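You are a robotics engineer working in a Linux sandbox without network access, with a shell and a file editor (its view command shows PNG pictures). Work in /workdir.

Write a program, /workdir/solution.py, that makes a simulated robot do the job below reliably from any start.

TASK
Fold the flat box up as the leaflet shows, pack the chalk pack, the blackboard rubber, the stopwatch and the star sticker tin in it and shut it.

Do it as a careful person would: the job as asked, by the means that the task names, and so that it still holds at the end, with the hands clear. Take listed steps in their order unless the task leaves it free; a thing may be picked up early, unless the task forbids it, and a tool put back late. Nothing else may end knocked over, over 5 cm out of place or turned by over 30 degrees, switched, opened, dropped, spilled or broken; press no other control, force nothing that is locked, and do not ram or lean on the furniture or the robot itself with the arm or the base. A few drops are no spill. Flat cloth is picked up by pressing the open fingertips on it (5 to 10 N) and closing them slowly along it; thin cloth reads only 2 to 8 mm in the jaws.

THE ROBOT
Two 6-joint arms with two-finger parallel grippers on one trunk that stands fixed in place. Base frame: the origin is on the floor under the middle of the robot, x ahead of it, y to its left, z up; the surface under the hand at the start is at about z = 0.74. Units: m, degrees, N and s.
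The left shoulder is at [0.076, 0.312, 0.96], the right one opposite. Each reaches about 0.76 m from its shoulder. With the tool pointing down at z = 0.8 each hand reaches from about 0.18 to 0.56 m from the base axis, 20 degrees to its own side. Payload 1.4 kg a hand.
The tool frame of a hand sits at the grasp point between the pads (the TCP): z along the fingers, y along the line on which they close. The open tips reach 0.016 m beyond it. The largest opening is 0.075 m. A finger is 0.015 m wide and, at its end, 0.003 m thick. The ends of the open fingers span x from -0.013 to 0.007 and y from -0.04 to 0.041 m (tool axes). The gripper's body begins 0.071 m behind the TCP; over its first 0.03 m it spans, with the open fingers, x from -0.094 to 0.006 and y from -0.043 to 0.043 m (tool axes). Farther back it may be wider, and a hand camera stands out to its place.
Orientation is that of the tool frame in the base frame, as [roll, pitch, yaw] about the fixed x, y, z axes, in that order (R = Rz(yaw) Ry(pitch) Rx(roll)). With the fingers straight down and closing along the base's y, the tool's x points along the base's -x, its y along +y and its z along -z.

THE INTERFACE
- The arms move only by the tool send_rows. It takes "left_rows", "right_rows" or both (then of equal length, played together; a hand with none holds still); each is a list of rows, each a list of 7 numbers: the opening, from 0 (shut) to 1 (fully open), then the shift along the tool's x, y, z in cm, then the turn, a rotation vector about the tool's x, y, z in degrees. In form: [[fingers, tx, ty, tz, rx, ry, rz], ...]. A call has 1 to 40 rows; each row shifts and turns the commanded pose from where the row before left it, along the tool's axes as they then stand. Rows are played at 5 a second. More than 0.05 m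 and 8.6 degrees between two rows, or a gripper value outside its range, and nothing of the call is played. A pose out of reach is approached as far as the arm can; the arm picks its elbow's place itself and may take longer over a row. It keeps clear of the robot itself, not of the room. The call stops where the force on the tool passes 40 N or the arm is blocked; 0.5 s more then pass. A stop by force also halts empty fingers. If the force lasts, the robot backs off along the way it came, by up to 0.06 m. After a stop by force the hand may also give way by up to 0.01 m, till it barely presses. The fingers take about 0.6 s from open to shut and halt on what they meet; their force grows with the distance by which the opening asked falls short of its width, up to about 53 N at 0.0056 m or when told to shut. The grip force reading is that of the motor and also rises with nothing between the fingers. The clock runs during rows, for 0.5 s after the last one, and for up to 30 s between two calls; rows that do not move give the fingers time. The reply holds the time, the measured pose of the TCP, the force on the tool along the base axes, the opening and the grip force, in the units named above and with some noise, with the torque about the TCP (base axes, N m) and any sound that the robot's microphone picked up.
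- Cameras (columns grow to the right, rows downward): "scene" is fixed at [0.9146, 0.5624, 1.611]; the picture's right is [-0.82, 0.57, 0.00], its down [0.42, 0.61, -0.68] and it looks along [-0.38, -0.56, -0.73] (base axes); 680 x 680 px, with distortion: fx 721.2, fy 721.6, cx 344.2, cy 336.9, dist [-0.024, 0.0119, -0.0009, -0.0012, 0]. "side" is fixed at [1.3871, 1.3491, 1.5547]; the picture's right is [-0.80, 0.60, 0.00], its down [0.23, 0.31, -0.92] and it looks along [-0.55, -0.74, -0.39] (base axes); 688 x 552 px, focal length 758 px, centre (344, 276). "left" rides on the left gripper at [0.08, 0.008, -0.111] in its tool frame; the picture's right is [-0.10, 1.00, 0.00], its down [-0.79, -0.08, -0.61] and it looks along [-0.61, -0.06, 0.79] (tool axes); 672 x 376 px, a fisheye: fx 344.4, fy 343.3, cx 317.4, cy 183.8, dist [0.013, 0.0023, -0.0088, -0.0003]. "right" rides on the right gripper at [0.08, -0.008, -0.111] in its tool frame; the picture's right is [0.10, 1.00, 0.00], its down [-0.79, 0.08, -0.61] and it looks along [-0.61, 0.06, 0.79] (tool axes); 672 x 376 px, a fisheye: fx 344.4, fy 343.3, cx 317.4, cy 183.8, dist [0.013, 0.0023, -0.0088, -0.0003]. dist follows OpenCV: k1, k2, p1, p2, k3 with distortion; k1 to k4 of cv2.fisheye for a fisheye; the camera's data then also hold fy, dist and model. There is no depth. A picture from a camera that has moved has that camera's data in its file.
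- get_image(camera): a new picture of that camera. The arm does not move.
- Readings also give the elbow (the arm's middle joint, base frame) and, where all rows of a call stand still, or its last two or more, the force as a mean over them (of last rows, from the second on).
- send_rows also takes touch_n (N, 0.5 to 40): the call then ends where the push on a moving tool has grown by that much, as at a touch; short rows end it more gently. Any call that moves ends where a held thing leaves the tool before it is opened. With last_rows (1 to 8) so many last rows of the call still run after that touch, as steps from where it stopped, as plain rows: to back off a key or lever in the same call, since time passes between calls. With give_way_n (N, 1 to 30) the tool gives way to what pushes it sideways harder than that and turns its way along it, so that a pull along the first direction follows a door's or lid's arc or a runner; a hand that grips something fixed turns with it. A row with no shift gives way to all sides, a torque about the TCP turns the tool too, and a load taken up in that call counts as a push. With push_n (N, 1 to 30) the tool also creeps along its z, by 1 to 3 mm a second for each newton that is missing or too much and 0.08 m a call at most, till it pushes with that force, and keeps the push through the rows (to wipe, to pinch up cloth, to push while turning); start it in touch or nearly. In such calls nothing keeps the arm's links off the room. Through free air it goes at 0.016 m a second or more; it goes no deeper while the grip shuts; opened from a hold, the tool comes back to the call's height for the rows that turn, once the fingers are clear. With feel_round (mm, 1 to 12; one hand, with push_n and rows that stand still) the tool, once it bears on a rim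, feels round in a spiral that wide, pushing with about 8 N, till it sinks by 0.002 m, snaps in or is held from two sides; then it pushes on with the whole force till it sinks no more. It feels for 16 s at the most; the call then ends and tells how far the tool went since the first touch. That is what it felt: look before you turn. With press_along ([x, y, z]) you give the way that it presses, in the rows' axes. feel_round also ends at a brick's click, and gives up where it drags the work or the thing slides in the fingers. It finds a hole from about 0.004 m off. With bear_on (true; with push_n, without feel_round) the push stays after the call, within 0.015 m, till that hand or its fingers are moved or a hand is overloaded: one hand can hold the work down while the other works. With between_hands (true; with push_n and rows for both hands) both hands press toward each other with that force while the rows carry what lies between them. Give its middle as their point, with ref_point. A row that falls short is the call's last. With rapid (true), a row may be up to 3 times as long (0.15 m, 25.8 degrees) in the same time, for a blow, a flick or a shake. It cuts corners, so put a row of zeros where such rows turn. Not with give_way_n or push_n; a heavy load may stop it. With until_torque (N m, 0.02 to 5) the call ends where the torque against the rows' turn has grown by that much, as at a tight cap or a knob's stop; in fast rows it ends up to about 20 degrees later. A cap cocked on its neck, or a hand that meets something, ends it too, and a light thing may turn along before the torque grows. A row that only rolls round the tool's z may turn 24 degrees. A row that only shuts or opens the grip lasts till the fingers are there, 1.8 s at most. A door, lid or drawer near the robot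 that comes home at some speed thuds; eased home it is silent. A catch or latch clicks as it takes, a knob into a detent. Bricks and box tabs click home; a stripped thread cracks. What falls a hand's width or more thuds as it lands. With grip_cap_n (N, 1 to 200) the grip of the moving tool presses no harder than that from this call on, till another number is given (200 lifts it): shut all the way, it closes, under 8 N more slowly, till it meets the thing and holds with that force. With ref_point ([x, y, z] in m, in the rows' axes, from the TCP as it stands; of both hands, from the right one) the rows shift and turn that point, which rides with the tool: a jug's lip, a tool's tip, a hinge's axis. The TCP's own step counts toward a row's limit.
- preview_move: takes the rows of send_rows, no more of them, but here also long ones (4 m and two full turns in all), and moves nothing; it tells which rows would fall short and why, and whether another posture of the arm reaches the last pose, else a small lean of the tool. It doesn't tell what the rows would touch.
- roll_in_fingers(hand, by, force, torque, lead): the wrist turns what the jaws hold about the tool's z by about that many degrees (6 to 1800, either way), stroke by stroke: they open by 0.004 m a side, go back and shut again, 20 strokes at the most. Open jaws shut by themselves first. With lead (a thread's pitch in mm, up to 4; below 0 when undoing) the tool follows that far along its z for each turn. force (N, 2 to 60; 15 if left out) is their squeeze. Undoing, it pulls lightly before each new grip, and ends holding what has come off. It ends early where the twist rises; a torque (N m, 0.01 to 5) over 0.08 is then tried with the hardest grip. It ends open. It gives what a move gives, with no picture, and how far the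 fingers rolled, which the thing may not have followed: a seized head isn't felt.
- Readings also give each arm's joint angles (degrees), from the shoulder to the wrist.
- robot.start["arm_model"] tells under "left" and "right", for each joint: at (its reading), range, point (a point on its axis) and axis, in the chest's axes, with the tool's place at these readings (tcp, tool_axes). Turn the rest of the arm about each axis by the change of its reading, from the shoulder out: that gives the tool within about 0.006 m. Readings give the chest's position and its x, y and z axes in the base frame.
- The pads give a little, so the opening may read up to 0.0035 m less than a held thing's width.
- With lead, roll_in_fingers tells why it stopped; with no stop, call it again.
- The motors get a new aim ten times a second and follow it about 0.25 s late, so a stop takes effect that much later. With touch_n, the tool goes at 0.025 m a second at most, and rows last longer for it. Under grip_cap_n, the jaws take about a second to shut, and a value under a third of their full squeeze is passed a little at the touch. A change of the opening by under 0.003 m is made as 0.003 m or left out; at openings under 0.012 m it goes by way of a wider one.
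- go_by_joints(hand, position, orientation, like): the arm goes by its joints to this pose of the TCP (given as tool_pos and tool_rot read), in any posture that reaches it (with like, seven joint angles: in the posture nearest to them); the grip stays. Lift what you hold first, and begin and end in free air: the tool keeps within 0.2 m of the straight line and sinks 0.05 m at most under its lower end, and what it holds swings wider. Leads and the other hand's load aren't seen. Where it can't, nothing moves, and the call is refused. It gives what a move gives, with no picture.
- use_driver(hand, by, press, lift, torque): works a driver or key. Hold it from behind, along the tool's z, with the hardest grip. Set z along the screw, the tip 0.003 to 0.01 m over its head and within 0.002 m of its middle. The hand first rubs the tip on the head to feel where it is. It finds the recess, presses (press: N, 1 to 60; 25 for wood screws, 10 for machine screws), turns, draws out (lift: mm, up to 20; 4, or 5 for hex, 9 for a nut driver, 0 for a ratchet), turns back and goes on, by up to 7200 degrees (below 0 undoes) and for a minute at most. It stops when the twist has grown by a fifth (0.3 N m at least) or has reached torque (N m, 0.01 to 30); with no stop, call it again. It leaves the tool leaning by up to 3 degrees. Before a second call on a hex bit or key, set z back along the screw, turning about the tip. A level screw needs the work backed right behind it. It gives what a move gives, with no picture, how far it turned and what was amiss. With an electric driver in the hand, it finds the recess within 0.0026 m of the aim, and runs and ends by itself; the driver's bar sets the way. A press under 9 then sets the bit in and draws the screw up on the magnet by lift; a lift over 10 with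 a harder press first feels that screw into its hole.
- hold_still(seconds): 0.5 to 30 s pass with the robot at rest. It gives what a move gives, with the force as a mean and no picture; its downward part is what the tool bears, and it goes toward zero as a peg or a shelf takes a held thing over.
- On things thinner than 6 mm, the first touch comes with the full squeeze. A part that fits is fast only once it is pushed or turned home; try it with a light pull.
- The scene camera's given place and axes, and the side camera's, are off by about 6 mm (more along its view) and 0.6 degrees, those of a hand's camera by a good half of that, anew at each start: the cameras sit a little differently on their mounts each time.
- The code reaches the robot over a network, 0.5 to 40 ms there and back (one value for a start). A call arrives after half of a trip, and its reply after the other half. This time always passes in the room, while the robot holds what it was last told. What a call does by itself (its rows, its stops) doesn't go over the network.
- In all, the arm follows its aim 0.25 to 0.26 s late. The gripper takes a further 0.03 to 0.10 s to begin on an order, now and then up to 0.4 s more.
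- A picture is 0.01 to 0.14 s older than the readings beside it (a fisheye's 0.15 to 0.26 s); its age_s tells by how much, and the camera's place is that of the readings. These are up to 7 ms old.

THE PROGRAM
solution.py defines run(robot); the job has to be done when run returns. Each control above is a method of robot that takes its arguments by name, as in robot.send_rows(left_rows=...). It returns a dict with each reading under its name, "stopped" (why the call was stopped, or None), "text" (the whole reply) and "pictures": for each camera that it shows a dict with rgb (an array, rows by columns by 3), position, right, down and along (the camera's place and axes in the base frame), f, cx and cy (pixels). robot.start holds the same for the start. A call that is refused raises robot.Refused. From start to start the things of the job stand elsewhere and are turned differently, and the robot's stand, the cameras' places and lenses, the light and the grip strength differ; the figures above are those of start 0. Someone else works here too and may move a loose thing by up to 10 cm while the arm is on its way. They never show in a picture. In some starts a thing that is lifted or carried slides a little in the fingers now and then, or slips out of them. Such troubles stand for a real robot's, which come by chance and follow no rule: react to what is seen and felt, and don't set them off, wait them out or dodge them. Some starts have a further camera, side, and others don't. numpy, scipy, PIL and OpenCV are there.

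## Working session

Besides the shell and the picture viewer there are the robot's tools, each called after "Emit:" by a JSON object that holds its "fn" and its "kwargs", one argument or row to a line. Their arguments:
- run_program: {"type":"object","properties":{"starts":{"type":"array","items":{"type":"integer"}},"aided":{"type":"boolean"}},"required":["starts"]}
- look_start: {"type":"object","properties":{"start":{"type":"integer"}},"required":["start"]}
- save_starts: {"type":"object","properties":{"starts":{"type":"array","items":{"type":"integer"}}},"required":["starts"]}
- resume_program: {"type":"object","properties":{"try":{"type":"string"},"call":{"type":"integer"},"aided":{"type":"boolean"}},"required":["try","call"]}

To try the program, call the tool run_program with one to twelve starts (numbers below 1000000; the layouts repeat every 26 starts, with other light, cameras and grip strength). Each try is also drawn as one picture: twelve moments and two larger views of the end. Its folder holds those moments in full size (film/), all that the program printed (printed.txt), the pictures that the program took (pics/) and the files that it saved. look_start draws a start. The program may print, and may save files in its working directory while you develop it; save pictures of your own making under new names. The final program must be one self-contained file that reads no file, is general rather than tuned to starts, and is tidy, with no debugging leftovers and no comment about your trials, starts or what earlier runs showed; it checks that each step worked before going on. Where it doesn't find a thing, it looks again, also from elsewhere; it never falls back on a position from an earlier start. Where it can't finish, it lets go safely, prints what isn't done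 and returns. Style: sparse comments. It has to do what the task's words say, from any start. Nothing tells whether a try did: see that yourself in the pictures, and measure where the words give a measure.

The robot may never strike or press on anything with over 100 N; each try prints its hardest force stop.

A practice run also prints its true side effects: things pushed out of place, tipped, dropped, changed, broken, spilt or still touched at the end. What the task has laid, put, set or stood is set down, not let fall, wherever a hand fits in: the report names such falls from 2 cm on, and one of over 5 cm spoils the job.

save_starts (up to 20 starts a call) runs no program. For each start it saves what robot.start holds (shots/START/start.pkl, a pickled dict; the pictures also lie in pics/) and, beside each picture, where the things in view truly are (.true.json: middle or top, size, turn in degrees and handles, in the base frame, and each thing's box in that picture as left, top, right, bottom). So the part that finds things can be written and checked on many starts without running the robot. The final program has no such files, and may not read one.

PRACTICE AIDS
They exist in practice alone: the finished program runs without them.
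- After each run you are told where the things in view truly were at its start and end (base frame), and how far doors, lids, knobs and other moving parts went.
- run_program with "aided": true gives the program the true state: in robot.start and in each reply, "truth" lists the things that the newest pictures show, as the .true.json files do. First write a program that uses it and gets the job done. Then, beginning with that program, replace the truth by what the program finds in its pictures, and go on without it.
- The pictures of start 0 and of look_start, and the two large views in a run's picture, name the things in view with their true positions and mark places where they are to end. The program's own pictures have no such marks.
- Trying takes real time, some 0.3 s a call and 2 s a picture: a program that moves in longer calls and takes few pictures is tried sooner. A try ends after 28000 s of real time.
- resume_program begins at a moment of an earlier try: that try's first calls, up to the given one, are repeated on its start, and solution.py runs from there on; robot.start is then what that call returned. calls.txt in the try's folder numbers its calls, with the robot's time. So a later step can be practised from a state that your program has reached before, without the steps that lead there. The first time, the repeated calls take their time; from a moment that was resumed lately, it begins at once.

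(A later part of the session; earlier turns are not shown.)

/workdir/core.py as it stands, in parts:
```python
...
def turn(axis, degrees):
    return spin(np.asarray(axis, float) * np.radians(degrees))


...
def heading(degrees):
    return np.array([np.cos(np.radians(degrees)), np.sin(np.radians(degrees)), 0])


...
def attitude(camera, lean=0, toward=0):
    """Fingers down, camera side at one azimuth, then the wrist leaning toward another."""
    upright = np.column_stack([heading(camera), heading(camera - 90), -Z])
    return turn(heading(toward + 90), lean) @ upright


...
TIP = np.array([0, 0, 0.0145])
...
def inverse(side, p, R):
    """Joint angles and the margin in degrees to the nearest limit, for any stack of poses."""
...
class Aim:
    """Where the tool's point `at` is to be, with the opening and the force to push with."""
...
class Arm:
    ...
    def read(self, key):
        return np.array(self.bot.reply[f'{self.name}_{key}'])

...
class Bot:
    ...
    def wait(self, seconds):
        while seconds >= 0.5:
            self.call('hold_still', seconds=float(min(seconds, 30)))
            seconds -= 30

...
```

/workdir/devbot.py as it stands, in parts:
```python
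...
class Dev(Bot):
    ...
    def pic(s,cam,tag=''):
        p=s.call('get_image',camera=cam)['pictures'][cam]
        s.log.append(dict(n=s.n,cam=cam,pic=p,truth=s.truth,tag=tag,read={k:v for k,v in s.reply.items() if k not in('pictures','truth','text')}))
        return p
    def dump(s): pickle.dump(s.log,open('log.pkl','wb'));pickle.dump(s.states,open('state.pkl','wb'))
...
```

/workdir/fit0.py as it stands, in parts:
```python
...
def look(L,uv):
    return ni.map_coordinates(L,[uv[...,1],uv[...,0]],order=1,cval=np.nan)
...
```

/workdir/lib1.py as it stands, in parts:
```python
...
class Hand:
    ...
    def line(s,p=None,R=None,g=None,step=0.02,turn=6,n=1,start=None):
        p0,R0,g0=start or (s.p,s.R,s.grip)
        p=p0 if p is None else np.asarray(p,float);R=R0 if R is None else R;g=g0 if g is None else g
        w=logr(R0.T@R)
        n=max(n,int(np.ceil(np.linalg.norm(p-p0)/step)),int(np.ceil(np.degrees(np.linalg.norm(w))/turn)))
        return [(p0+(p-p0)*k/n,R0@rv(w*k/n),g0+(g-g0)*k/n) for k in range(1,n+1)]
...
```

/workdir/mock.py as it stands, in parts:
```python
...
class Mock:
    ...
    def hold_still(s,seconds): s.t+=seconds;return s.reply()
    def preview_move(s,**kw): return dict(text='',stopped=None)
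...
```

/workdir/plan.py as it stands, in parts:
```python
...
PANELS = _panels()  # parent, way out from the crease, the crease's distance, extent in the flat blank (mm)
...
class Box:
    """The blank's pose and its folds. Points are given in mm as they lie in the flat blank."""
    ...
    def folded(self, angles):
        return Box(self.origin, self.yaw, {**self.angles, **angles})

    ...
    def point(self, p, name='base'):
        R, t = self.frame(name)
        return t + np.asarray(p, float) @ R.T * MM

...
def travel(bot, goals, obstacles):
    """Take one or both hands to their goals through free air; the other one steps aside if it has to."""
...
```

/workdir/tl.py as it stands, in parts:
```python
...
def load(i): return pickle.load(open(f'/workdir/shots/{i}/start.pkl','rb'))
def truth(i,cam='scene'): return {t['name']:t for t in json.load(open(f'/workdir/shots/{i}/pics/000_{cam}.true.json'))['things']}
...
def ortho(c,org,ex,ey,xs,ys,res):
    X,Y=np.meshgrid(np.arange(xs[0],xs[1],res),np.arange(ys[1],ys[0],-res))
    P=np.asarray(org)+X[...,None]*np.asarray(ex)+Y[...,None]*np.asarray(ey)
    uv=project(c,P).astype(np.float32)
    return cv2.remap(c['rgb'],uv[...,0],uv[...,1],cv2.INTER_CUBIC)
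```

```bash
cd /workdir
cat tl.py; cat fit0.py; cat cal0.py; cat a2.py; sed -n 1,200p runs/020_start14/solution.py | tail -75
```

```text
import pickle,numpy as np,cv2,json
from PIL import Image
def load(i): return pickle.load(open(f'/workdir/shots/{i}/start.pkl','rb'))
def truth(i,cam='scene'): return {t['name']:t for t in json.load(open(f'/workdir/shots/{i}/pics/000_{cam}.true.json'))['things']}
def project(c,P):
    P=np.asarray(P,float); d=P-np.asarray(c['position'])
    x=d@np.asarray(c['right']);y=d@np.asarray(c['down']);z=d@np.asarray(c['along'])
    m=c.get('model')
    if m=='fisheye':
        r=np.hypot(x,y)+1e-12; th=np.arctan2(r,z); k=c['dist']
        td=th*(1+k[0]*th**2+k[1]*th**4+k[2]*th**6+k[3]*th**8)
        u=x/r*td;v=y/r*td
    else:
        u=x/z;v=y/z
        if m=='radial':
            k1,k2,p1,p2,k3=c['dist'];r2=u*u+v*v;g=1+k1*r2+k2*r2**2+k3*r2**3
            u,v=u*g+2*p1*u*v+p2*(r2+2*u*u),v*g+p1*(r2+2*v*v)+2*p2*u*v
    return np.stack([c['cx']+c['f']*u,c['cy']+c.get('fy',c['f'])*v],-1)
def ortho(c,org,ex,ey,xs,ys,res):
    X,Y=np.meshgrid(np.arange(xs[0],xs[1],res),np.arange(ys[1],ys[0],-res))
    P=np.asarray(org)+X[...,None]*np.asarray(ex)+Y[...,None]*np.asarray(ey)
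    uv=project(c,P).astype(np.float32)
    return cv2.remap(c['rgb'],uv[...,0],uv[...,1],cv2.INTER_CUBIC)
from tl import *
from dev import *
from scipy import ndimage as ni
from scipy.optimize import least_squares
def mir(L): return L+[((-a[0],a[1]),(-b[0],b[1]),w) for a,b,w in L]
LINES=mir([((101.5,-78),(101.5,78),2.2),((108,83.2),(147,83.2),2.2),((108,-83.2),(147,-83.2),2.2),((97.5,145),(97.5,285),2.2),
  ((103.7,90),(103.7,132),1.2),((103.7,-90),(103.7,-132),1.2),((42,-79.5),(72,-79.5),1.8),
  ((0,86.5),(95,86.5),2.2),((0,136.1),(92,136.1),2.2),((0,298.5),(88,298.5),2.2),((0,-86.5),(32,-86.5),2.2),((80,-86.5),(97,-86.5),2.2),((0,-139),(92,-139),4.0)])
def samples(lines,step=10):
    P=[];T=[];W=[];I=[]
    for i,(a,b,w) in enumerate(lines):
        a=np.array(a,float);b=np.array(b,float);n=max(1,int(round(np.linalg.norm(b-a)/step)))
        for k in range(n): P.append(a+(b-a)*(k+.5)/n);T.append(unit(b-a));W.append(w);I.append(i)
    P=np.c_[P,np.full(len(P),2.8)]/1000;T=np.c_[T,np.zeros(len(P))]
    return P,T,np.cross(T,Z),np.array(W),np.array(I)
def moved(c,d,about=None):
    R=rv(d[3:]);c=dict(c);p=np.asarray(c['position']);a=p if about is None else about
    c['position']=a+R@(p-a)+d[:3]
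    for k in('right','down','along'): c[k]=R@np.asarray(c[k])
    return c
def prep(c):
    rgb=c['rgb'].astype(np.float32);g=rgb.mean(2);s=cv2.GaussianBlur(rgb,(0,0),1.5)
    warm=(s[...,0]>1.12*s[...,2])&(s.mean(2)>45)
    bad=cv2.morphologyEx((~warm).astype(np.uint8),cv2.MORPH_OPEN,np.ones((11,11),np.uint8))
    bad=cv2.dilate(bad,np.ones((9,9),np.uint8))
    L=np.log(np.maximum(g,0.0)+8);L[bad>0]=np.nan
    return L
def look(L,uv):
    return ni.map_coordinates(L,[uv[...,1],uv[...,0]],order=1,cval=np.nan)
def coarse(c,L,o,B,rng=40):
    X,Y=np.meshgrid(np.arange(-200,200),np.arange(-220,360))
    P=o+(X[...,None]*B[:,0]+Y[...,None]*B[:,1]+2.8*Z)/1000
    im=look(L,project(c,P)).astype(np.float32);ok=np.isfinite(im);im[~ok]=0
    w=lambda a,sx,sy: cv2.GaussianBlur(a,(0,0),sigmaX=sx,sigmaY=sy)
    okf=ok.astype(np.float32);m=lambda sx,sy:w(im,sx,sy)/(w(okf,sx,sy)+1e-6)
    Rx=np.clip(m(7,5)-m(2.5,5),-.02,.04)*ok;Ry=np.clip(m(5,7)-m(5,2.5),-.02,.04)*ok
    S,T,N,W,_=samples(LINES,4);vert=np.abs(T[:,1])>.5;best=(-1,)
    for sc in (0.94,0.97,1,1.03,1.06):
      for a in np.radians(np.arange(-8,8.1,1.)):
        Q=(S[:,:2]*1000*sc)@rv(Z*a)[:2,:2].T
        acc=np.zeros((2*rng+1,2*rng+1),np.float32);RX=np.pad(Rx,100);RY=np.pad(Ry,100)
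        for (x,y),v in zip(np.round(Q).astype(int)+[300,320],vert): acc+=(RX if v else RY)[y-rng:y+rng+1,x-rng:x+rng+1]
        j=np.unravel_index(acc.argmax(),acc.shape)
        if acc[j]>best[0]: best=(acc[j],a,sc,j[1]-rng,j[0]-rng)
    _,a,sc,dx,dy=best
    Q=(S*[sc,sc,1])@rv(Z*a).T+np.array([dx,dy,0])/1000
    uv=project(c,o+Q@B.T);ok=np.isfinite(look(L,uv))
    r=least_squares(lambda d:np.r_[(project(moved(c,d),o+S[ok]@B.T)-uv[ok]).ravel()*.1,d[:3]/.01,d[3:]/.06],np.zeros(6),x_scale=.01)
    return moved(c,r.x)
def measure(c,L,o,B,rng):
    S,T,N,W,I=samples(LINES)
    ds=np.arange(-rng-12,rng+12.1,.5)/1000;ts=np.linspace(-4,4,9)/1000
    P=S[:,None,None]+N[:,None,None]*ds[None,:,None,None]+T[:,None,None]*ts[None,None,:,None]
    prof=look(L,project(c,o+P@B.T)).mean(2);out=[]
    for i in range(len(S)):
        x=np.arange(-24,25)*.5;w=W[i];k=np.exp(-x*x/(2*w*w));k2=np.exp(-x*x/(2*(2*w)**2));k=k2/k2.sum()-k/k.sum()
        r=np.convolve(prof[i],k,'valid')
        if np.isfinite(r).mean()<.7: continue
        r=np.nan_to_num(r);j=r.argmax()
        if 0<j<len(r)-1 and r[j]>0.006:
            d=(j+.5*(r[j-1]-r[j+1])/(r[j-1]-2*r[j]+r[j+1]))*.5-rng
            out.append((i,d,r[j]))
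    i,d,s=np.array(out).T;i=i.astype(int)
    Pw=o+S[i]@B.T;uv=project(c,Pw+(N[i]*d[:,None]/1000)@B.T)
    t=project(c,Pw+T[i]@B.T*.001)-project(c,Pw);n=np.c_[-t[:,1],t[:,0]];n/=np.linalg.norm(n,axis=1)[:,None]
    g=((project(c,Pw+N[i]@B.T*.001)-project(c,Pw))*n).sum(1)
    return dict(S=S[i],uv=uv,n=n,g=g,I=I[i],d=d,w=1/np.hypot(.3*np.abs(g),.4))
def fitpic(c0,o,B):
    L=prep(c0);c=coarse(c0,L,o,B)
    for rng in (10,6,4,3):
        m=measure(c,L,o,B,rng)
        f=lambda d:np.r_[((project(moved(c,d),o+m['S']@B.T)-m['uv'])*m['n']).sum(1)*m['w'],d[:3]/.01,d[3:]/.05]
        r=least_squares(f,np.zeros(6),x_scale=.01,loss='cauchy',f_scale=rng/2)
        c=moved(c,r.x)
    return c,measure(c,L,o,B,3)
def camR(c): return np.column_stack([c['right'],c['down'],c['along']])
if __name__=='__main__':
    log=pickle.load(open('runs/006_start14/log.pkl','rb'));res=[]
    for k,e in enumerate(log):
        if k<10: continue
        o,B=boxframe(truth(14))
        c,m=fitpic(e['pic'],o,B);c0=e['pic']
        dR=camR(c)@camR(c0).T
        s=''
        if e['cam']!='scene':
            p=np.array(e['read'][e['cam']+'_tool_pos']);tcp=c['position']+dR@(p-c0['position'])
            s=str(np.round(1000*(tcp-p),1))
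        print(k,e['cam'],len(m['d']),'%.2f'%np.median(np.abs(m['d'])),np.round(1000*(c['position']-c0['position']),1),np.round(np.degrees(logr(dR)),1),s,e['truth'].get('flat box',{}).get('centre'))
        res.append((e,c,m))
    pickle.dump(res,open('fit14.pkl','wb'))
    for i,l in enumerate(LINES):
        d=np.concatenate([m['d'][m['I']==i] for _,_,m in res]);print(i,l,len(d),'%.2f'%np.median(d))
from a2 import *
res=pickle.load(open('fit14.pkl','rb'));s=load(14)
log=pickle.load(open('runs/006_start14/log.pkl','rb'))
o,B=boxframe(truth(14))
def grav(k,q):
    p,R,P,A=k.chain(q)
    pts=[(1,(P[1]+P[2])/2,1.3),(2,(P[2]+P[3])/2,1.0),(3,(P[3]+P[4])/2,.45),(4,(P[4]+P[5])/2,.4),(5,p+R@[-.04,0,-.09],.8)]
    return np.array([sum(np.cross(c-P[j],-9.81*m*Z)@A[j] for l,c,m in pts if l>=j) for j in range(6)])
out={}
for name in('right','left'):
    k=Kin(s,name);D=[]
    for e,c,m in res:
        if e['cam']!=name or len(m['d'])<65: continue
        r=e['read'];p=np.array(r[name+'_tool_pos']);R=rpy(r[name+'_tool_rot']);c0=e['pic']
        q,_=k.ik(p,R,np.radians(r[name+'_joint angles'])[JOINTS])
        oo=o+(np.array([0,-.0007,0.0003]) if e['truth'].get('flat box',{}).get('centre',[0,0,0])[2]>.7415 else 0)
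        D.append(dict(q=q,p=p,R=R,tc=R.T@(c0['position']-p),Rc=R.T@camR(c0),m=m,c=c,o=oo,g=grav(k,q)))
    c=s['pictures'][name] if name=='right' else log[0]['pic'];r=s if name=='right' else log[0]['read']
    p=np.array(r[name+'_tool_pos']);R=rpy(r[name+'_tool_rot'])
    tips=[tip(c,project(c,p+R@[.006,sg*.0385,.012])) for sg in(-1,1)];print(tips)
    def cam(x,d):
        p,R,_,_=k.chain(d['q']+x[:6]+x[12:18]*d['g']);c=dict(d['c']);c['position']=p+R@(d['tc']+x[6:9]);M=R@rv(x[9:12])@d['Rc']
        c['right'],c['down'],c['along']=M.T
        return c,p,R
    def ft(x):
        c,p,R=cam(x,D[0]);return np.concatenate([project(c,p+R@[.007,sg*.0385,.0115])-u for sg,u in zip((-1,1),tips)])/.5
    f=lambda x:np.concatenate([((project(cam(x,d)[0],d['o']+d['m']['S']@B.T)-d['m']['uv'])*d['m']['n']).sum(1)*d['m']['w']*.2 for d in D]+[ft(x),x[:6]/.03,x[6:9]/.004,x[9:12]/.006,x[12:18]/[1e-4,.001,.002,.01,.03,.01]])
    r=least_squares(f,np.zeros(18),x_scale=.01,loss='soft_l1',f_scale=1);x=r.x
    print(name,'cost %.1f'%r.cost,'dq',np.round(np.degrees(x[:6]),2),'cam',np.round(x[6:9]*1000,1),np.round(np.degrees(x[9:12]),2),'sag',np.round(np.degrees(x[12:18]),2),ft(x).round(1))
    out[name]=x
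pickle.dump(out,open('cal14.pkl','wb'))
from fit0 import *
np.set_printoptions(suppress=True,linewidth=150)
def tip(c,uv):
    x0,y0=int(uv[0])-30,int(uv[1])-32
    im=cv2.GaussianBlur(c['rgb'][y0:y0+70,x0:x0+60,0].astype(np.float32),(0,0),.7)
    bg=np.median(im[:8]);dk=np.percentile(im[-10:],10)
    if bg<2*dk or im[:8].min()<.7*bg: return None
    up=cv2.resize(im,None,fx=4,fy=4,interpolation=cv2.INTER_CUBIC)
    n,lab=cv2.connectedComponents((up<(bg+dk)/2).astype(np.uint8));j=np.bincount(lab[-4:].ravel(),minlength=n);j[0]=0
    ys,xs=np.nonzero(lab==j.argmax());top=ys.min();sel=ys<top+8
    if np.ptp(xs[sel])>44: return None
    return np.array([x0+(xs[sel].mean()+.5)/4-.5,y0+top/4-.5])
if __name__=='__main__':
  acc={}
  for i in range(26):
    s=load(i)
    for n in('left','right'):
        c=s['pictures'][n];p=np.array(s[n+'_tool_pos']);R=rpy(s[n+'_tool_rot'])
        if i<3: print(n,np.round(R.T@(c['position']-p)*1000,1),np.round(R.T@c['along'],3),c['f'],c['cx'],c['cy'])
        out=[]
        for sg in(-1,1):
            uv=tip(c,project(c,p+R@[.006,sg*.0385,.012]))
            if uv is None: break
            out.append(uv)
        else:
            r=least_squares(lambda x:np.concatenate([project(c,p+R@[x[0],x[1]+sg*.0385,x[2]])-u for sg,u in zip((-1,1),out)]),[.006,0,.012],x_scale=.01)
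            acc.setdefault(n,[]).append(np.r_[r.x*1000,np.abs(r.fun).max()])
  for n,v in acc.items(): v=np.array(v);print(n,len(v),np.median(v,0).round(1),v.mean(0).round(1),v.std(0).round(1))
        s.q=s.qread();s.cp,s.cR=s.k.chain(s.q)[:2];s.p,s.R=s.true();s.lag=np.zeros(6);s.F=np.zeros(3);s.at=np.zeros(3)
    @property
    def force(s): return np.array(s.bot.last.get(s.name+'_mean force',s.bot.last[s.name+'_ft_force']))
    @property
    def width(s): return s.bot.last[s.name+'_grip_width']
    def line(s,p=None,R=None,g=None,step=0.02,turn=6,n=1,start=None):
        p0,R0,g0=start or (s.p,s.R,s.grip)
        p=p0 if p is None else np.asarray(p,float);R=R0 if R is None else R;g=g0 if g is None else g
        w=logr(R0.T@R)
        n=max(n,int(np.ceil(np.linalg.norm(p-p0)/step)),int(np.ceil(np.degrees(np.linalg.norm(w))/turn)))
        return [(p0+(p-p0)*k/n,R0@rv(w*k/n),g0+(g-g0)*k/n) for k in range(1,n+1)]
    def rows(s,path):
        out=[]
        for p,R,g,*F in path:
            if F: s.F,s.at=F
            q,m=s.k.ik(p,R,s.q+s.off(s.q));q=q-s.off(q)
            if m<0: print('  OUT OF REACH',s.name,np.round(p,3),m,np.degrees(q).round())
            s.lag=np.clip(s.lag+(q-s.q)/np.radians(.25),-1,1);s.q=q
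            J=s.k.jac(q);s.qc=q+s.lag*DEAD+J.T@np.r_[s.F,np.cross(R@s.at,s.F)]/KP
            cp,cR=s.k.chain(s.qc)[:2]
            out.append((cp,cR,float(np.clip(g,0,1))))
            s.p,s.R,s.grip=np.array(p),R,g
        return out
    def play(s,path,**kw): return s.bot.play({s.name:path},**kw)
    def to(s,p=None,R=None,g=None,step=0.02,turn=6,n=1,**kw): return s.play(s.line(p,R,g,step,turn,n),**kw)
    def jump(s,p,R):
        q,m=s.k.ik(np.array(p),R);q=q-s.off(q);cp,cR=s.k.chain(q)[:2]
        if m<0: print('  OUT OF REACH',s.name,np.round(p,3),m,np.degrees(q).round())
        r=s.bot.call('go_by_joints',hand=s.name,position=cp.tolist(),orientation=torpy(cR).tolist())
        s.p,s.R,s.cp,s.cR,s.q,s.lag=np.array(p),R,cp,cR,q,np.zeros(6)
        return r
SHORT={'left side':'Ls','right side':'Rs','front wall':'F','wall top':'T','inner wall':'I','back wall':'B','lid':'lid','lid flap':'tuck','left lid wing':'Lw','right lid wing':'Rw','left front ear':'LF','right front ear':'RF','left back ear':'LB','right back ear':'RB'}
class Bot2(Bot):
    def play(s,paths,**kw):
        n=max(len(p) for p in paths.values())
        hs=[s.arms[k] for k in paths];aims=[h.rows(p+[p[-1]]*(n-len(p))) for h,p in zip(hs,paths.values())]
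        rows=[[] for h in hs]
        for step in zip(*aims):
            m=max(max(np.linalg.norm(p-h.cp)/.048,np.degrees(np.linalg.norm(logr(h.cR.T@R)))/8.3,1) for h,(p,R,g) in zip(hs,step));m=int(np.ceil(m))
            for h,(p,R,g),out in zip(hs,step,rows):
                d=(p-h.cp)/m;w=logr(h.cR.T@R)/m
                for _ in range(m):
                    out.append([g,*(100*h.cR.T@d).tolist(),*np.degrees(w).tolist()]);h.cp=h.cp+d;h.cR=h.cR@rv(w)
        for i in range(0,len(rows[0]),40):
            arg={h.name+'_rows':x[i:i+40] for h,x in zip(hs,rows)}
            if len(arg[hs[0].name+'_rows'])>0:
                t=s.call('preview_move',**arg)['text']
                if 'short' in t: print('  SHORT',t[t.index('('):][:110],t[:40])
            r=s.call('send_rows',**arg,**kw)
            if r['stopped']:
                for h in hs: h.sync()
                break
        return r
    def __init__(s,robot,n):
        s.robot=robot;s.last=robot.start;s.n=0;s.log=[];s.jl=[]
        if 'left_tool_pos' not in s.last: s.last=robot.hold_still(seconds=.5)
        st=pickle.load(open(f'/workdir/shots/{n}/start.pkl','rb'));cal=pickle.load(open(f'/workdir/cal{n}.pkl','rb'))
        s.L=Hand(s,'left',st,cal['left']);s.R=Hand(s,'right',st,cal['right']);s.arms={'left':s.L,'right':s.R}
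        s.locate()
    def locate(s):
        t={x['name']:x for x in s.last['truth']}
        if 'flat box' in t:
            s.o,s.B=boxframe(t);s.az=np.degrees(np.arctan2(s.B[1,0],s.B[0,0]))
    def W(s,*v): return s.o+s.B@np.array(v,float)/1000
    def inbox(s,p): return np.round(1000*s.B.T@(p-s.o),1)
    def state(s,tag='',tips={}):
        t={x['name']:x for x in s.last['truth']};out=f'{tag} #{s.n}'
        if 'flat box' in t: out+=f" box{I(s.inbox(np.array(t['flat box']['centre'])))} {t['flat box']['yaw']-s.az:.0f} t{t['flat box']['tilt']}"
        out+=' '+' '.join(f"{v}={t['flat box '+k]['now']:.0f}" for k,v in SHORT.items() if 'flat box '+k in t and abs(t['flat box '+k]['now'])>.6)
        for h,tp in tips.items():
            p,R=h.true();z=s.B.T@R[:,2];out+=f" |{h.name[0]} {I(s.inbox(p+R@tp))} e{I(1000*s.B.T@(p+R@tp-h.p-h.R@tp))} a{np.degrees(np.arctan2(z[0],-z[2])):.0f} F{I(s.B.T@h.force)} w{1000*h.width:.0f}"
        print(out)
    def dump(s): pickle.dump(s.log,open('log.pkl','wb'));pickle.dump(s.jl,open('jl.pkl','wb'))

TIP=np.array([0,0,.0145])
```

```bash
cd /workdir; grep -n "^def run" runs/020_start14/solution.py; awk '/^def run/{f=1} f' runs/020_start14/solution.py; cat runs/020_start14/printed.txt | cut -c1-150 | head -40
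cat > lay.py <<'E'
import sys
from tl import *
from core import *
exec(open('plan.py').read())
def outline(im,box,px,col):
    for k,(_,_,_,(x0,x1,y0,y1)) in PANELS.items():
        P=box.point([(x0,y0,0),(x1,y0,0),(x1,y1,0),(x0,y1,0)],k);cv2.polylines(im,[px(P)],True,col,1)
ims=[]
res=.0042
for i in range(26):
    c=load(i)['pictures']['scene']
    im=ortho(c,[0,0,.74],[0,-1,0],[1,0,0],(-.62,.64),(0,.95),res)[...,::-1].copy()
    px=lambda P:np.round(np.c_[(-P[:,1]+.62)/res,(.95-P[:,0])/res]).astype(np.int32)
    outline(im,Box([.383,-.155,.74],-132),px,(255,255,0))
    cv2.line(im,*map(tuple,px(np.array([[.164,-.35,0],[.164,.35,0]]))),(0,0,255))
    cv2.putText(im,str(i),(3,14),0,.5,(0,255,255),2);ims.append(im)
ims+=[0*ims[0]]*4
cv2.imwrite('v/a.png',np.vstack([np.hstack(ims[i:i+5]) for i in range(0,30,5)]))
E
python lay.py
```

```text
207:def run(robot):
def run(robot):
    np.set_printoptions(suppress=True)
    b=Bot2(robot,14);L,R=b.L,b.R;P=partial(pose,b);O=partial(ori,b)
    try:
        L.jump([.3,.3,.93],hand(0))
        R.jump(*P((0,40,60),O(0),75)[:2])
        N=8
        R.play([P((0,40,z),O(0),75) for z in (40,20,12,7,4,3)]+[P((0,40,3),O(0),75,(0,0,-N))]*2);b.state('press %d'%N,{R:TIP})
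        for k0 in (0,10):
            R.play([P((k*2,40+k*2.5,3),O(0),75,(2,2,-N)) for k in range(k0+1,k0+11)]);b.state('drag',{R:TIP})
        R.play([P((40,90,z),O(0),75) for z in (3,10,30,60)]);b.state('up');b.locate()
        YY=30;RL=O(0,25)
        R.jump(*P((165,YY,70),O(0),75,side=1)[:2])
        L.jump(*P((-120,0,60),RL)[:2])
        b.play({'left':[P((-120,0,z),RL) for z in (50,40,30,20,12,7,4,3)]+[P((-120,0,3),RL,F=(0,0,-N)) for N in (8,16,22)],
                'right':[P((158,YY,z),O(0),75,side=1) for z in (60,50,40,30,20,12,7,4,2,0)]+[P((158,YY,0),O(0),75,(0,0,-3),1)]})
        tr=P((0,0,0),O(0),75,side=1)[4]
        st=lambda tag:b.state(tag,{R:tr})
        R.play([P((x,YY,0),O(-2),75,(-S,0,-4),1) for x,S in ((156,2),(154,4),(152,7),(151,9))]);st('push')
        def arc(th,a,S,d=0,v0=-1.5,w=75,g=None,side=1):
            t=np.radians(th);u=np.array([np.cos(t),0,np.sin(t)]);v=np.array([-np.sin(t),0,np.cos(t)])
            return P(np.array([-101.5,YY,1.4])+(252.3-d)*u+v0*v,O(a),w,-S*u+1.5*v*(S>0),side,g)
        R.play([arc(th,min(th*.7,20),9) for th in (2,6,12,19,26,33,38)]);st('lift')
        R.play([arc(th,min(th*.7,20),S) for th,S in ((33,9),(27,9),(21,8),(16,6),(13,3))]+[arc(12,3,0,-8),arc(10,-3,0,-20)]);st('free')
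        R.play([P((175,YY,z),O(a),75,side=1) for z,a in ((40,-9),(32,-15),(24,-21),(14,-25),(6,-25),(2,-25))]+[P((x,YY,2),O(-25),75,side=1) for x in (165,155,145,135)]);st('hook')
        for t0 in (0,20,40):
            R.play([arc(th,-25,0,18+th*.2,-1.5-18*np.cos(np.radians(25+th))) for th in np.arange(t0+4,t0+21,4)]);st('lift2')
        R.play([arc(60,-30,0,33,0,w,w*(w>3)) for w in (65,52,39,26,13,3,3)]);tr=TIP;st('grip')
        b.pic('right');b.pic('scene')
        L.play([P((-120,0,3),RL,F=(0,0,-N)) for N in (14,7,0)]+[P((-120-z*.6,0,z),RL) for z in (10,25,45,70,100,130)]);st('Lfree')
        def fold(th,al,N,g=0):
            t=np.radians(th);a=np.radians(al)
            return P(np.array([-101.5+203*np.cos(t)+16*np.cos(a),YY,1.4+203*np.sin(t)+16*np.sin(a)]),O(al-90),0,(0,0,-N),0,g)
        R.play([fold(t,60+(60-t)/6,0) for t in range(55,-1,-5)]+[fold(0,70,8)]);st('down')
        al=70
        if ang(b,'right side')<30: return
        for top in (80,100,110,120,130):
            R.play([fold(0,a,8) for a in np.arange(al+5,top+1,5)]);st('fold %d'%top);al=top-25
            R.play([fold(0,a,8) for a in np.arange(top-5,al-1,-5)]+[fold(0,al,0,g) for g in (0,0,15,30,30)]);st('rest')
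            R.play([fold(0,al,0,g) for g in (20,10,0,0,0)]+[fold(0,al,8)])
        b.pic('right');b.pic('scene')
    finally: b.dump()
press 8 #4 box(0,0,1) -0 t0  |r (3,41,1) e(3,1,-2) a0 F(0,1,9) w75
drag #6 box(14,16,1) -0 t0  |r (22,63,2) e(2,-2,-1) a0 F(-4,-1,8) w75
drag #8 box(29,37,1) -0 t0  |r (42,89,2) e(2,-1,-1) a0 F(-7,0,5) w75
up #10 box(29,37,2) -0 t0 
push #16 box(0,0,2) 0 t0  |r (150,30,0) e(-1,0,0) a-2 F(10,0,2) w75
lift #18 box(-21,-1,62) 0 t37 Ls=36 Rs=5 F=2 B=11 |r (95,28,153) e(-3,-2,-2) a20 F(12,-2,0) w75
free #20 box(0,0,6) 0 t3 Ls=2 Rs=1 F=1 |r (167,29,48) e(0,-1,1) a-3 F(-4,4,-3) w75
hook #22 box(0,0,6) 0 t3 Ls=2 Rs=1 F=1 |r (171,26,0) e(36,-4,-1) a-16 F(13,0,16) w75
lift2 #24 box(-4,0,28) 0 t15 Ls=15 Rs=1 F=2 B=4 |r (141,26,60) e(21,-4,-7) a-20 F(6,1,-3) w75
lift2 #26 box(-18,0,60) 0 t35 Ls=35 Rs=4 F=3 B=10 |r (98,24,133) e(20,-6,-7) a-21 F(5,-3,-1) w75
lift2 #28 box(-42,-1,84) -1 t54 Ls=53 Rs=10 F=2 B=21 |r (32,25,185) e(20,-5,-8) a-21 F(9,-4,-3) w75
grip #30 box(-46,-1,87) -2 t56 Ls=56 Rs=6 F=2 B=21 LF=1 |r (19,25,186) e(12,-5,-7) a-27 F(-1,3,1) w2
Lfree #34 box(-62,0,98) -1 t52 Ls=34 Rs=7 F=1 B=8 LF=1 |r (10,26,191) e(3,-4,-1) a-30 F(-1,3,0) w2
down #36 box(-2,1,1) -2 t0 Ls=28 Rs=69 F=1 B=5 LF=1 |r (110,25,14) e(3,-5,-2) a-19 F(1,4,8) w2
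fold 80 #38 box(-2,1,1) -2 t0 Ls=28 Rs=79 F=1 B=4 LF=1 RB=-1 |r (107,25,15) e(3,-5,-2) a-10 F(3,-2,7) w2
rest #40 box(-10,2,1) -2 t0 Ls=28 Rs=38 F=1 B=4 LF=1 RB=-1 |r (111,26,12) e(0,-4,-2) a-35 F(0,0,3) w30
fold 100 #44 box(-15,0,1) -1 t0 Ls=28 Rs=96 B=3 LF=1 RB=-3 |r (88,26,22) e(-11,-4,5) a7 F(2,-2,11) w2
rest #46 box(-22,2,1) -1 t0 Ls=28 Rs=47 B=4 LF=1 RB=-2 |r (105,28,19) e(-1,-2,2) a-15 F(-2,2,-2) w30
fold 110 #50 box(-20,5,1) -1 t0 Ls=28 Rs=104 B=3 LF=1 RB=-3 |r (79,31,25) e(-17,1,9) a16 F(0,-1,12) w3
rest #52 box(-26,5,1) -1 t0 Ls=28 Rs=52 B=3 LF=1 RB=-2 |r (100,29,22) e(-3,-1,5) a-6 F(-2,1,1) w30
fold 120 #56 box(-22,7,1) 0 t0 Ls=27 Rs=114 B=3 LF=1 RB=-4 |r (72,33,22) e(-22,3,6) a25 F(0,-2,13) w3
rest #58 box(-22,5,1) -1 t0 Ls=27 Rs=57 B=3 LF=1 RB=-2 |r (98,30,19) e(-2,0,2) a4 F(-2,1,0) w30
fold 130 #62 box(-7,6,1) -1 t0 Ls=27 Rs=128 B=3 LF=1 RB=-4 |r (83,31,17) e(-8,1,3) a38 F(4,-3,11) w3
rest #64 box(-15,6,2) -1 t0 Ls=27 Rs=70 B=3 LF=1 RB=-1 |r (98,28,20) e(1,-2,3) a15 F(-2,1,0) w30
```

View /workdir/v/a.png

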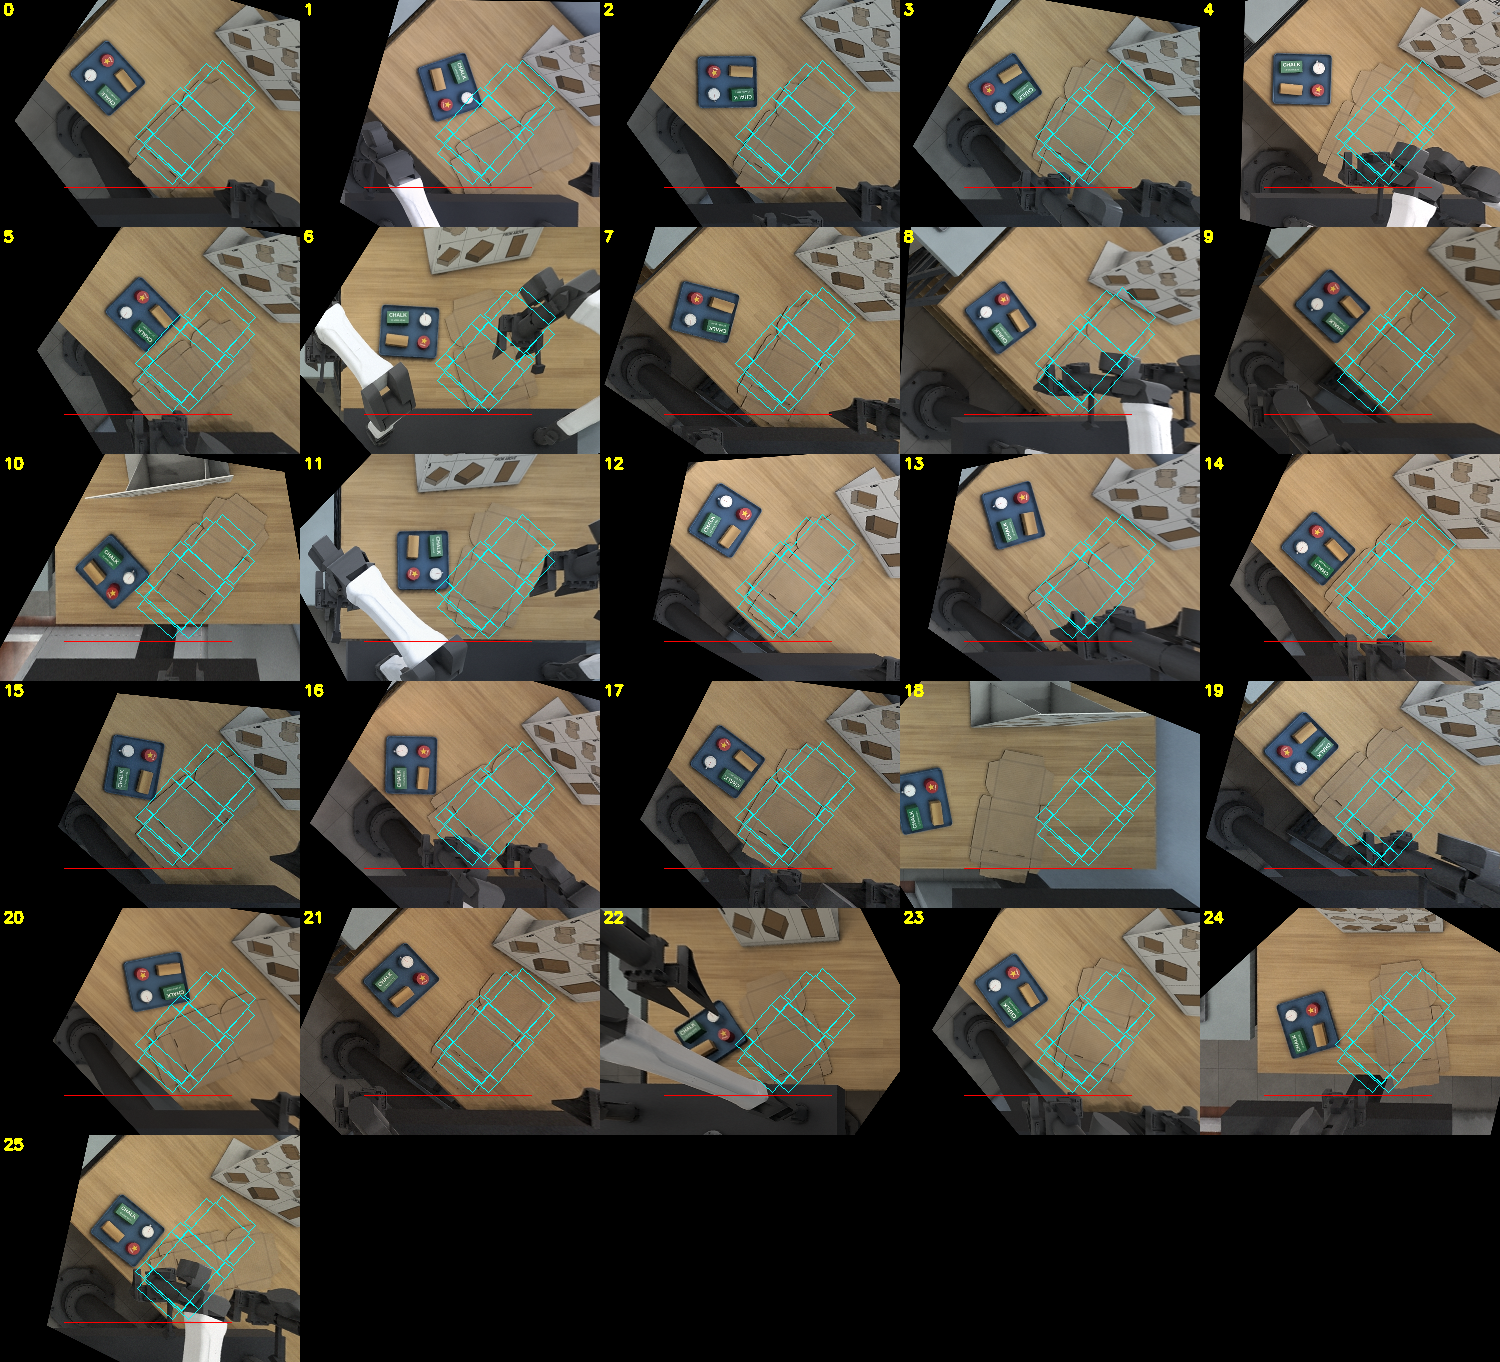

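```bash
cd /workdir; cat > scan6.py <<'E'
from tl import *
from core import *
exec(open('plan.py').read())
names=('chalk pack','blackboard rubber','stopwatch','star sticker tin')
def need(side,t,shift=0*X):
    c=np.array(t['centre'])+shift;c[2]=.751;nm=t['name']
    e=range(0,360,15) if 'tin' in nm else [t['yaw']+90+d for d in(-30,-15,0,15,30,150,165,180,195,210)] if 'watch' in nm else(t['yaw'],t['yaw']+180)
    for lam in range(0,66,5):
        Rs=np.array([turn(heading(a),sg)@attitude(a,l,a) for a in e for l in(lam,-lam) for sg in(-10,0,10)])
        m=np.minimum(*[inverse(side,c+h*Z-Rs@TIP,Rs)[1] for h in(0,.05)])
        if m.max()>0: return lam
    return 99
if __name__=='__main__':
  for i in range(26):
    T={}
    for c in('side','left','right','scene'):
        try: T.update(truth(i,c))
        except Exception: pass
    tr=T.get('desk things tray',{'centre':[0,0,0],'yaw':0})
    print(i,T['flat box']['centre'][2],np.round(tr['centre'][:2],2),tr['yaw'],*[f"{n[:2]}:{need(1,T[n])}/{need(-1,T[n])}" if n in T else '-' for n in names])
E
python scan6.py
```

```text
0 0.741 [0 0] 0 ch:0/50 bl:10/50 st:0/99 st:40/99
1 0.741 [0 0] 0 ch:99/40 bl:35/40 st:35/0 st:0/0
2 0.741 [0 0] 0 ch:5/15 bl:99/99 st:0/45 st:25/99
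3 0.741 [0 0] 0 ch:15/99 bl:30/99 st:0/45 st:0/99
4 0.741 [0 0] 0 ch:99/99 bl:0/99 st:35/99 st:0/50
5 0.741 [0 0] 0 ch:0/20 bl:99/25 st:20/55 st:45/50
6 0.741 [0 0] 0 ch:0/99 bl:0/45 st:0/35 st:0/0
7 0.741 [0 0] 0 ch:0/45 bl:99/99 st:5/99 st:30/99
8 0.741 [0 0] 0 ch:0/45 bl:5/40 st:0/99 st:10/99
9 0.741 [0 0] 0 ch:0/30 bl:99/35 st:20/99 st:45/65
10 0.741 [0 0] 0 ch:0/45 bl:0/45 st:0/0 st:0/0
11 0.741 [0 0] 0 ch:15/30 bl:10/55 st:0/0 st:0/15
12 0.741 [0 0] 0 ch:30/99 bl:25/99 st:99/99 st:50/60
13 0.741 [0 0] 0 ch:20/99 bl:35/55 st:50/99 st:65/99
14 0.741 [0.56 0.12] 48.0 ch:0/30 bl:0/30 st:0/99 st:10/60
15 0.741 [0 0] 0 ch:10/50 bl:15/25 st:35/99 st:40/45
16 0.741 [0.6  0.17] -1.0 ch:5/99 bl:10/45 st:15/99 st:25/65
17 0.741 [0 0] 0 ch:0/30 bl:99/40 st:20/99 st:40/99
18 0.741 [0 0] 0 ch:0/99 bl:0/99 st:0/99 st:0/99
19 0.741 [0.66 0.2 ] 135.0 ch:35/99 bl:50/99 st:0/65 st:10/99
20 0.741 [0 0] 0 ch:50/99 bl:99/99 st:10/30 st:45/55
21 0.741 [0 0] 0 ch:25/99 bl:10/99 st:50/99 st:30/99
22 0.741 [0.4  0.16] -56.0 ch:0/99 bl:0/0 st:0/30 st:0/0
23 0.741 [0.61 0.16] 36.0 ch:0/45 bl:20/45 st:0/99 st:40/99
24 0.741 [0 0] 0 ch:0/25 bl:0/10 st:0/55 st:0/40
25 0.741 [0.55 0.1 ] -129.0 ch:40/55 bl:0/50 st:20/10 st:0/0
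```

```bash
cd /workdir
cat > e13.py <<'E'
def run(robot):
    b=Dev(robot,14,495,'051_start14');L,R=b.left,b.right;A=b.A
    try:
        b.box=b.box.folded({'left side':90,'right side':90,'front':90,'top':81,'inner':99,**{k:89 for k in PANELS if 'ear' in k},'back':46,'lid':20,'right wing':74,'left wing':66,'tuck':71})
        r=robot.preview_move(right_rows=[[0,0,0,1,0,0,0],[0,0,0,0,0,0,0],[0,0,100,0,0,0,0]]);print(r.keys(),r['text'])
        r=robot.preview_move(right_rows=[[0,0,0,1,0,0,0]]);print(r['text'])
        r=robot.hold_still(seconds=.5);print(r.keys())
        travel(b,{L:Aim([.33,.1,.92],attitude(120,15,120),.075),R:Aim([.3,-.3,.92],attitude(-110,0,0),.075)},[b.box]);b.wait(.5);b.pic('left');b.pic('right')
        travel(b,{L:Aim([.5,.15,.85],attitude(160,15,160),.075),R:Aim([.33,-.2,.9],attitude(180,0,0),.075)},[b.box]);b.wait(.5);b.pic('left');p=b.pic('right');print(p.keys())
    finally: b.dump()
E
cat core.py plan.py devbot.py steps.py e13.py > solution.py
```

```text
(no output)
```

Emit:
{"fn": "resume_program", "kwargs": {
  "try": "051_start14",
  "call": 495,
  "aided": true
}}

```text
start 14: the program ran to its end; ended at 1171 s after 17 calls; force stops 0; side effects: none; picture: runs/059_start14/film.png
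truly, at the start (base frame, m): flat box middle [0.364, -0.112, 0.741], turned -132.0 degrees; chalk pack middle [0.488, 0.113, 0.754], turned 51.0 degrees; flat box inside top [0.366, -0.113, 0.743], turned -132.0 degrees; blackboard rubber middle [0.558, 0.051, 0.754], turned 44.0 degrees; stopwatch middle [0.563, 0.197, 0.753], turned 58.0 degrees; star sticker tin middle [0.633, 0.132, 0.753], turned 33.0 degrees; flat box front wall middle [0.282, -0.038, 0.741], turned to -0.0 degrees (shut 90.0, open 0.0); flat box right side middle [0.28, -0.206, 0.741], turned to 0.0 degrees (shut 90.0, open 0.0); flat box wall top middle [0.261, -0.019, 0.741], turned to -0.0 degrees (shut 90.0, open 0.0); flat box left front ear middle [0.365, 0.057, 0.741], turned to -0.0 degrees (shut 90.0, open 0.0); flat box right front ear middle [0.196, -0.131, 0.741], turned to -0.0 degrees (shut 90.0, open 0.0); flat box inner wall middle [0.241, -0.001, 0.741], turned to -0.0 degrees (shut 90.0, open 0.0); flat box back wall middle [0.447, -0.187, 0.741], turned to -0.0 degrees (shut 90.0, open 0.0); flat box left side middle [0.449, -0.018, 0.741], turned to 0.0 degrees (shut 90.0, open 0.0); flat box right back ear middle [0.362, -0.28, 0.741], turned to 0.0 degrees (shut 90.0, open 0.0); desk things tray middle [0.558, 0.119, 0.746], turned 48.0 degrees
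truly, at the end (base frame, m): flat box middle [0.323, -0.118, 0.741], turned -95.0 degrees; chalk pack middle [0.488, 0.113, 0.754], turned 51.0 degrees; flat box inside top [0.325, -0.118, 0.743], turned -95.0 degrees; blackboard rubber middle [0.558, 0.051, 0.754], turned 44.0 degrees; stopwatch middle [0.563, 0.197, 0.753], turned 58.0 degrees; star sticker tin middle [0.633, 0.132, 0.753], turned 33.0 degrees; flat box right lid wing middle [0.451, -0.233, 0.861], turned to 74.2 degrees (shut 90.0, open 0.0); desk things tray middle [0.558, 0.119, 0.746], turned 48.0 degrees; flat box right side middle [0.313, -0.219, 0.766], turned to 89.4 degrees (shut 90.0, open 0.0); flat box right back ear middle [0.399, -0.2, 0.766], turned to 90.0 degrees (shut 90.0, open 0.0); flat box lid middle [0.476, -0.133, 0.851], turned to 20.6 degrees (shut 90.0, open 0.0); flat box left lid wing middle [0.472, -0.027, 0.861], turned to 66.3 degrees (shut 90.0, open 0.0); flat box wall top middle [0.24, -0.11, 0.791], turned to 83.5 degrees (shut 90.0, open 0.0); flat box lid flap middle [0.495, -0.134, 0.939], turned to 71.0 degrees (shut 90.0, open 0.0); flat box inner wall middle [0.244, -0.11, 0.767], turned to 95.6 degrees (shut 90.0, open 0.0); flat box back wall middle [0.427, -0.128, 0.759], turned to 45.4 degrees (shut 90.0, open 0.0)
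truly, parts that move: flat box front wall turns from 90 (shut) to 0 (open) degrees: -0 at the start, -0 to 89.4 on the way, 89.4 at the end; flat box right side turns from 90 (shut) to 0 (open) degrees: 0 at the start, 0 to 89.4 on the way, 89.4 at the end; flat box wall top turns from 90 (shut) to 0 (open) degrees: -0 at the start, -0 to 83.5 on the way, 83.5 at the end; flat box left front ear turns from 90 (shut) to 0 (open) degrees: -0 at the start, -0 to -0 on the way, -0 at the end; flat box right front ear turns from 90 (shut) to 0 (open) degrees: -0 at the start, -0 to -0 on the way, -0 at the end; flat box inner wall turns from 90 (shut) to 0 (open) degrees: -0 at the start, -0 to 95.6 on the way, 95.6 at the end; flat box back wall turns from 90 (shut) to 0 (open) degrees: -0 at the start, -0 to 45.4 on the way, 45.4 at the end; flat box left side turns from 90 (shut) to 0 (open) degrees: 0 at the start, 0 to 90.2 on the way, 90.2 at the end
dict_keys(['stopped', 'text', 'right hand would fall short', 'truth', 'pictures']) right hand would fall short: row 3 (row 3: joint 4 at its end (1 is at the shoulder); short by 0.571 m and 0.0 degrees; no clear posture reaches the last pose from here)
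every row is in reach
dict_keys(['stopped', 'text', 'time_s', 'left_tool_pos', 'left_tool_rot', 'left_ft_force', 'left_mean force', 'left_torque', 'left_grip_width', 'left_gripper_force', 'left_joint angles', 'left_elbow', 'right_tool_pos', 'right_tool_rot', 'right_ft_force', 'right_mean force', 'right_torque', 'right_grip_width', 'right_gripper_force', 'right_joint angles', 'right_elbow', 'chest position', 'chest axes', 'truth', 'pictures'])
dict_keys(['position', 'right', 'down', 'along', 'f', 'cx', 'cy', 'fy', 'dist', 'model', 'age_s', 'rgb'])
```

```bash
cd /workdir; python - <<'E'
import pickle,cv2,numpy as np
L=pickle.load(open('runs/059_start14/log.pkl','rb'))
ims=[l['pic']['rgb'][...,::-1] for l in L]
cv2.imwrite('v/a.png',np.vstack([np.hstack(ims[:2]),np.hstack(ims[2:])]))
E
```

```text
(no output)
```

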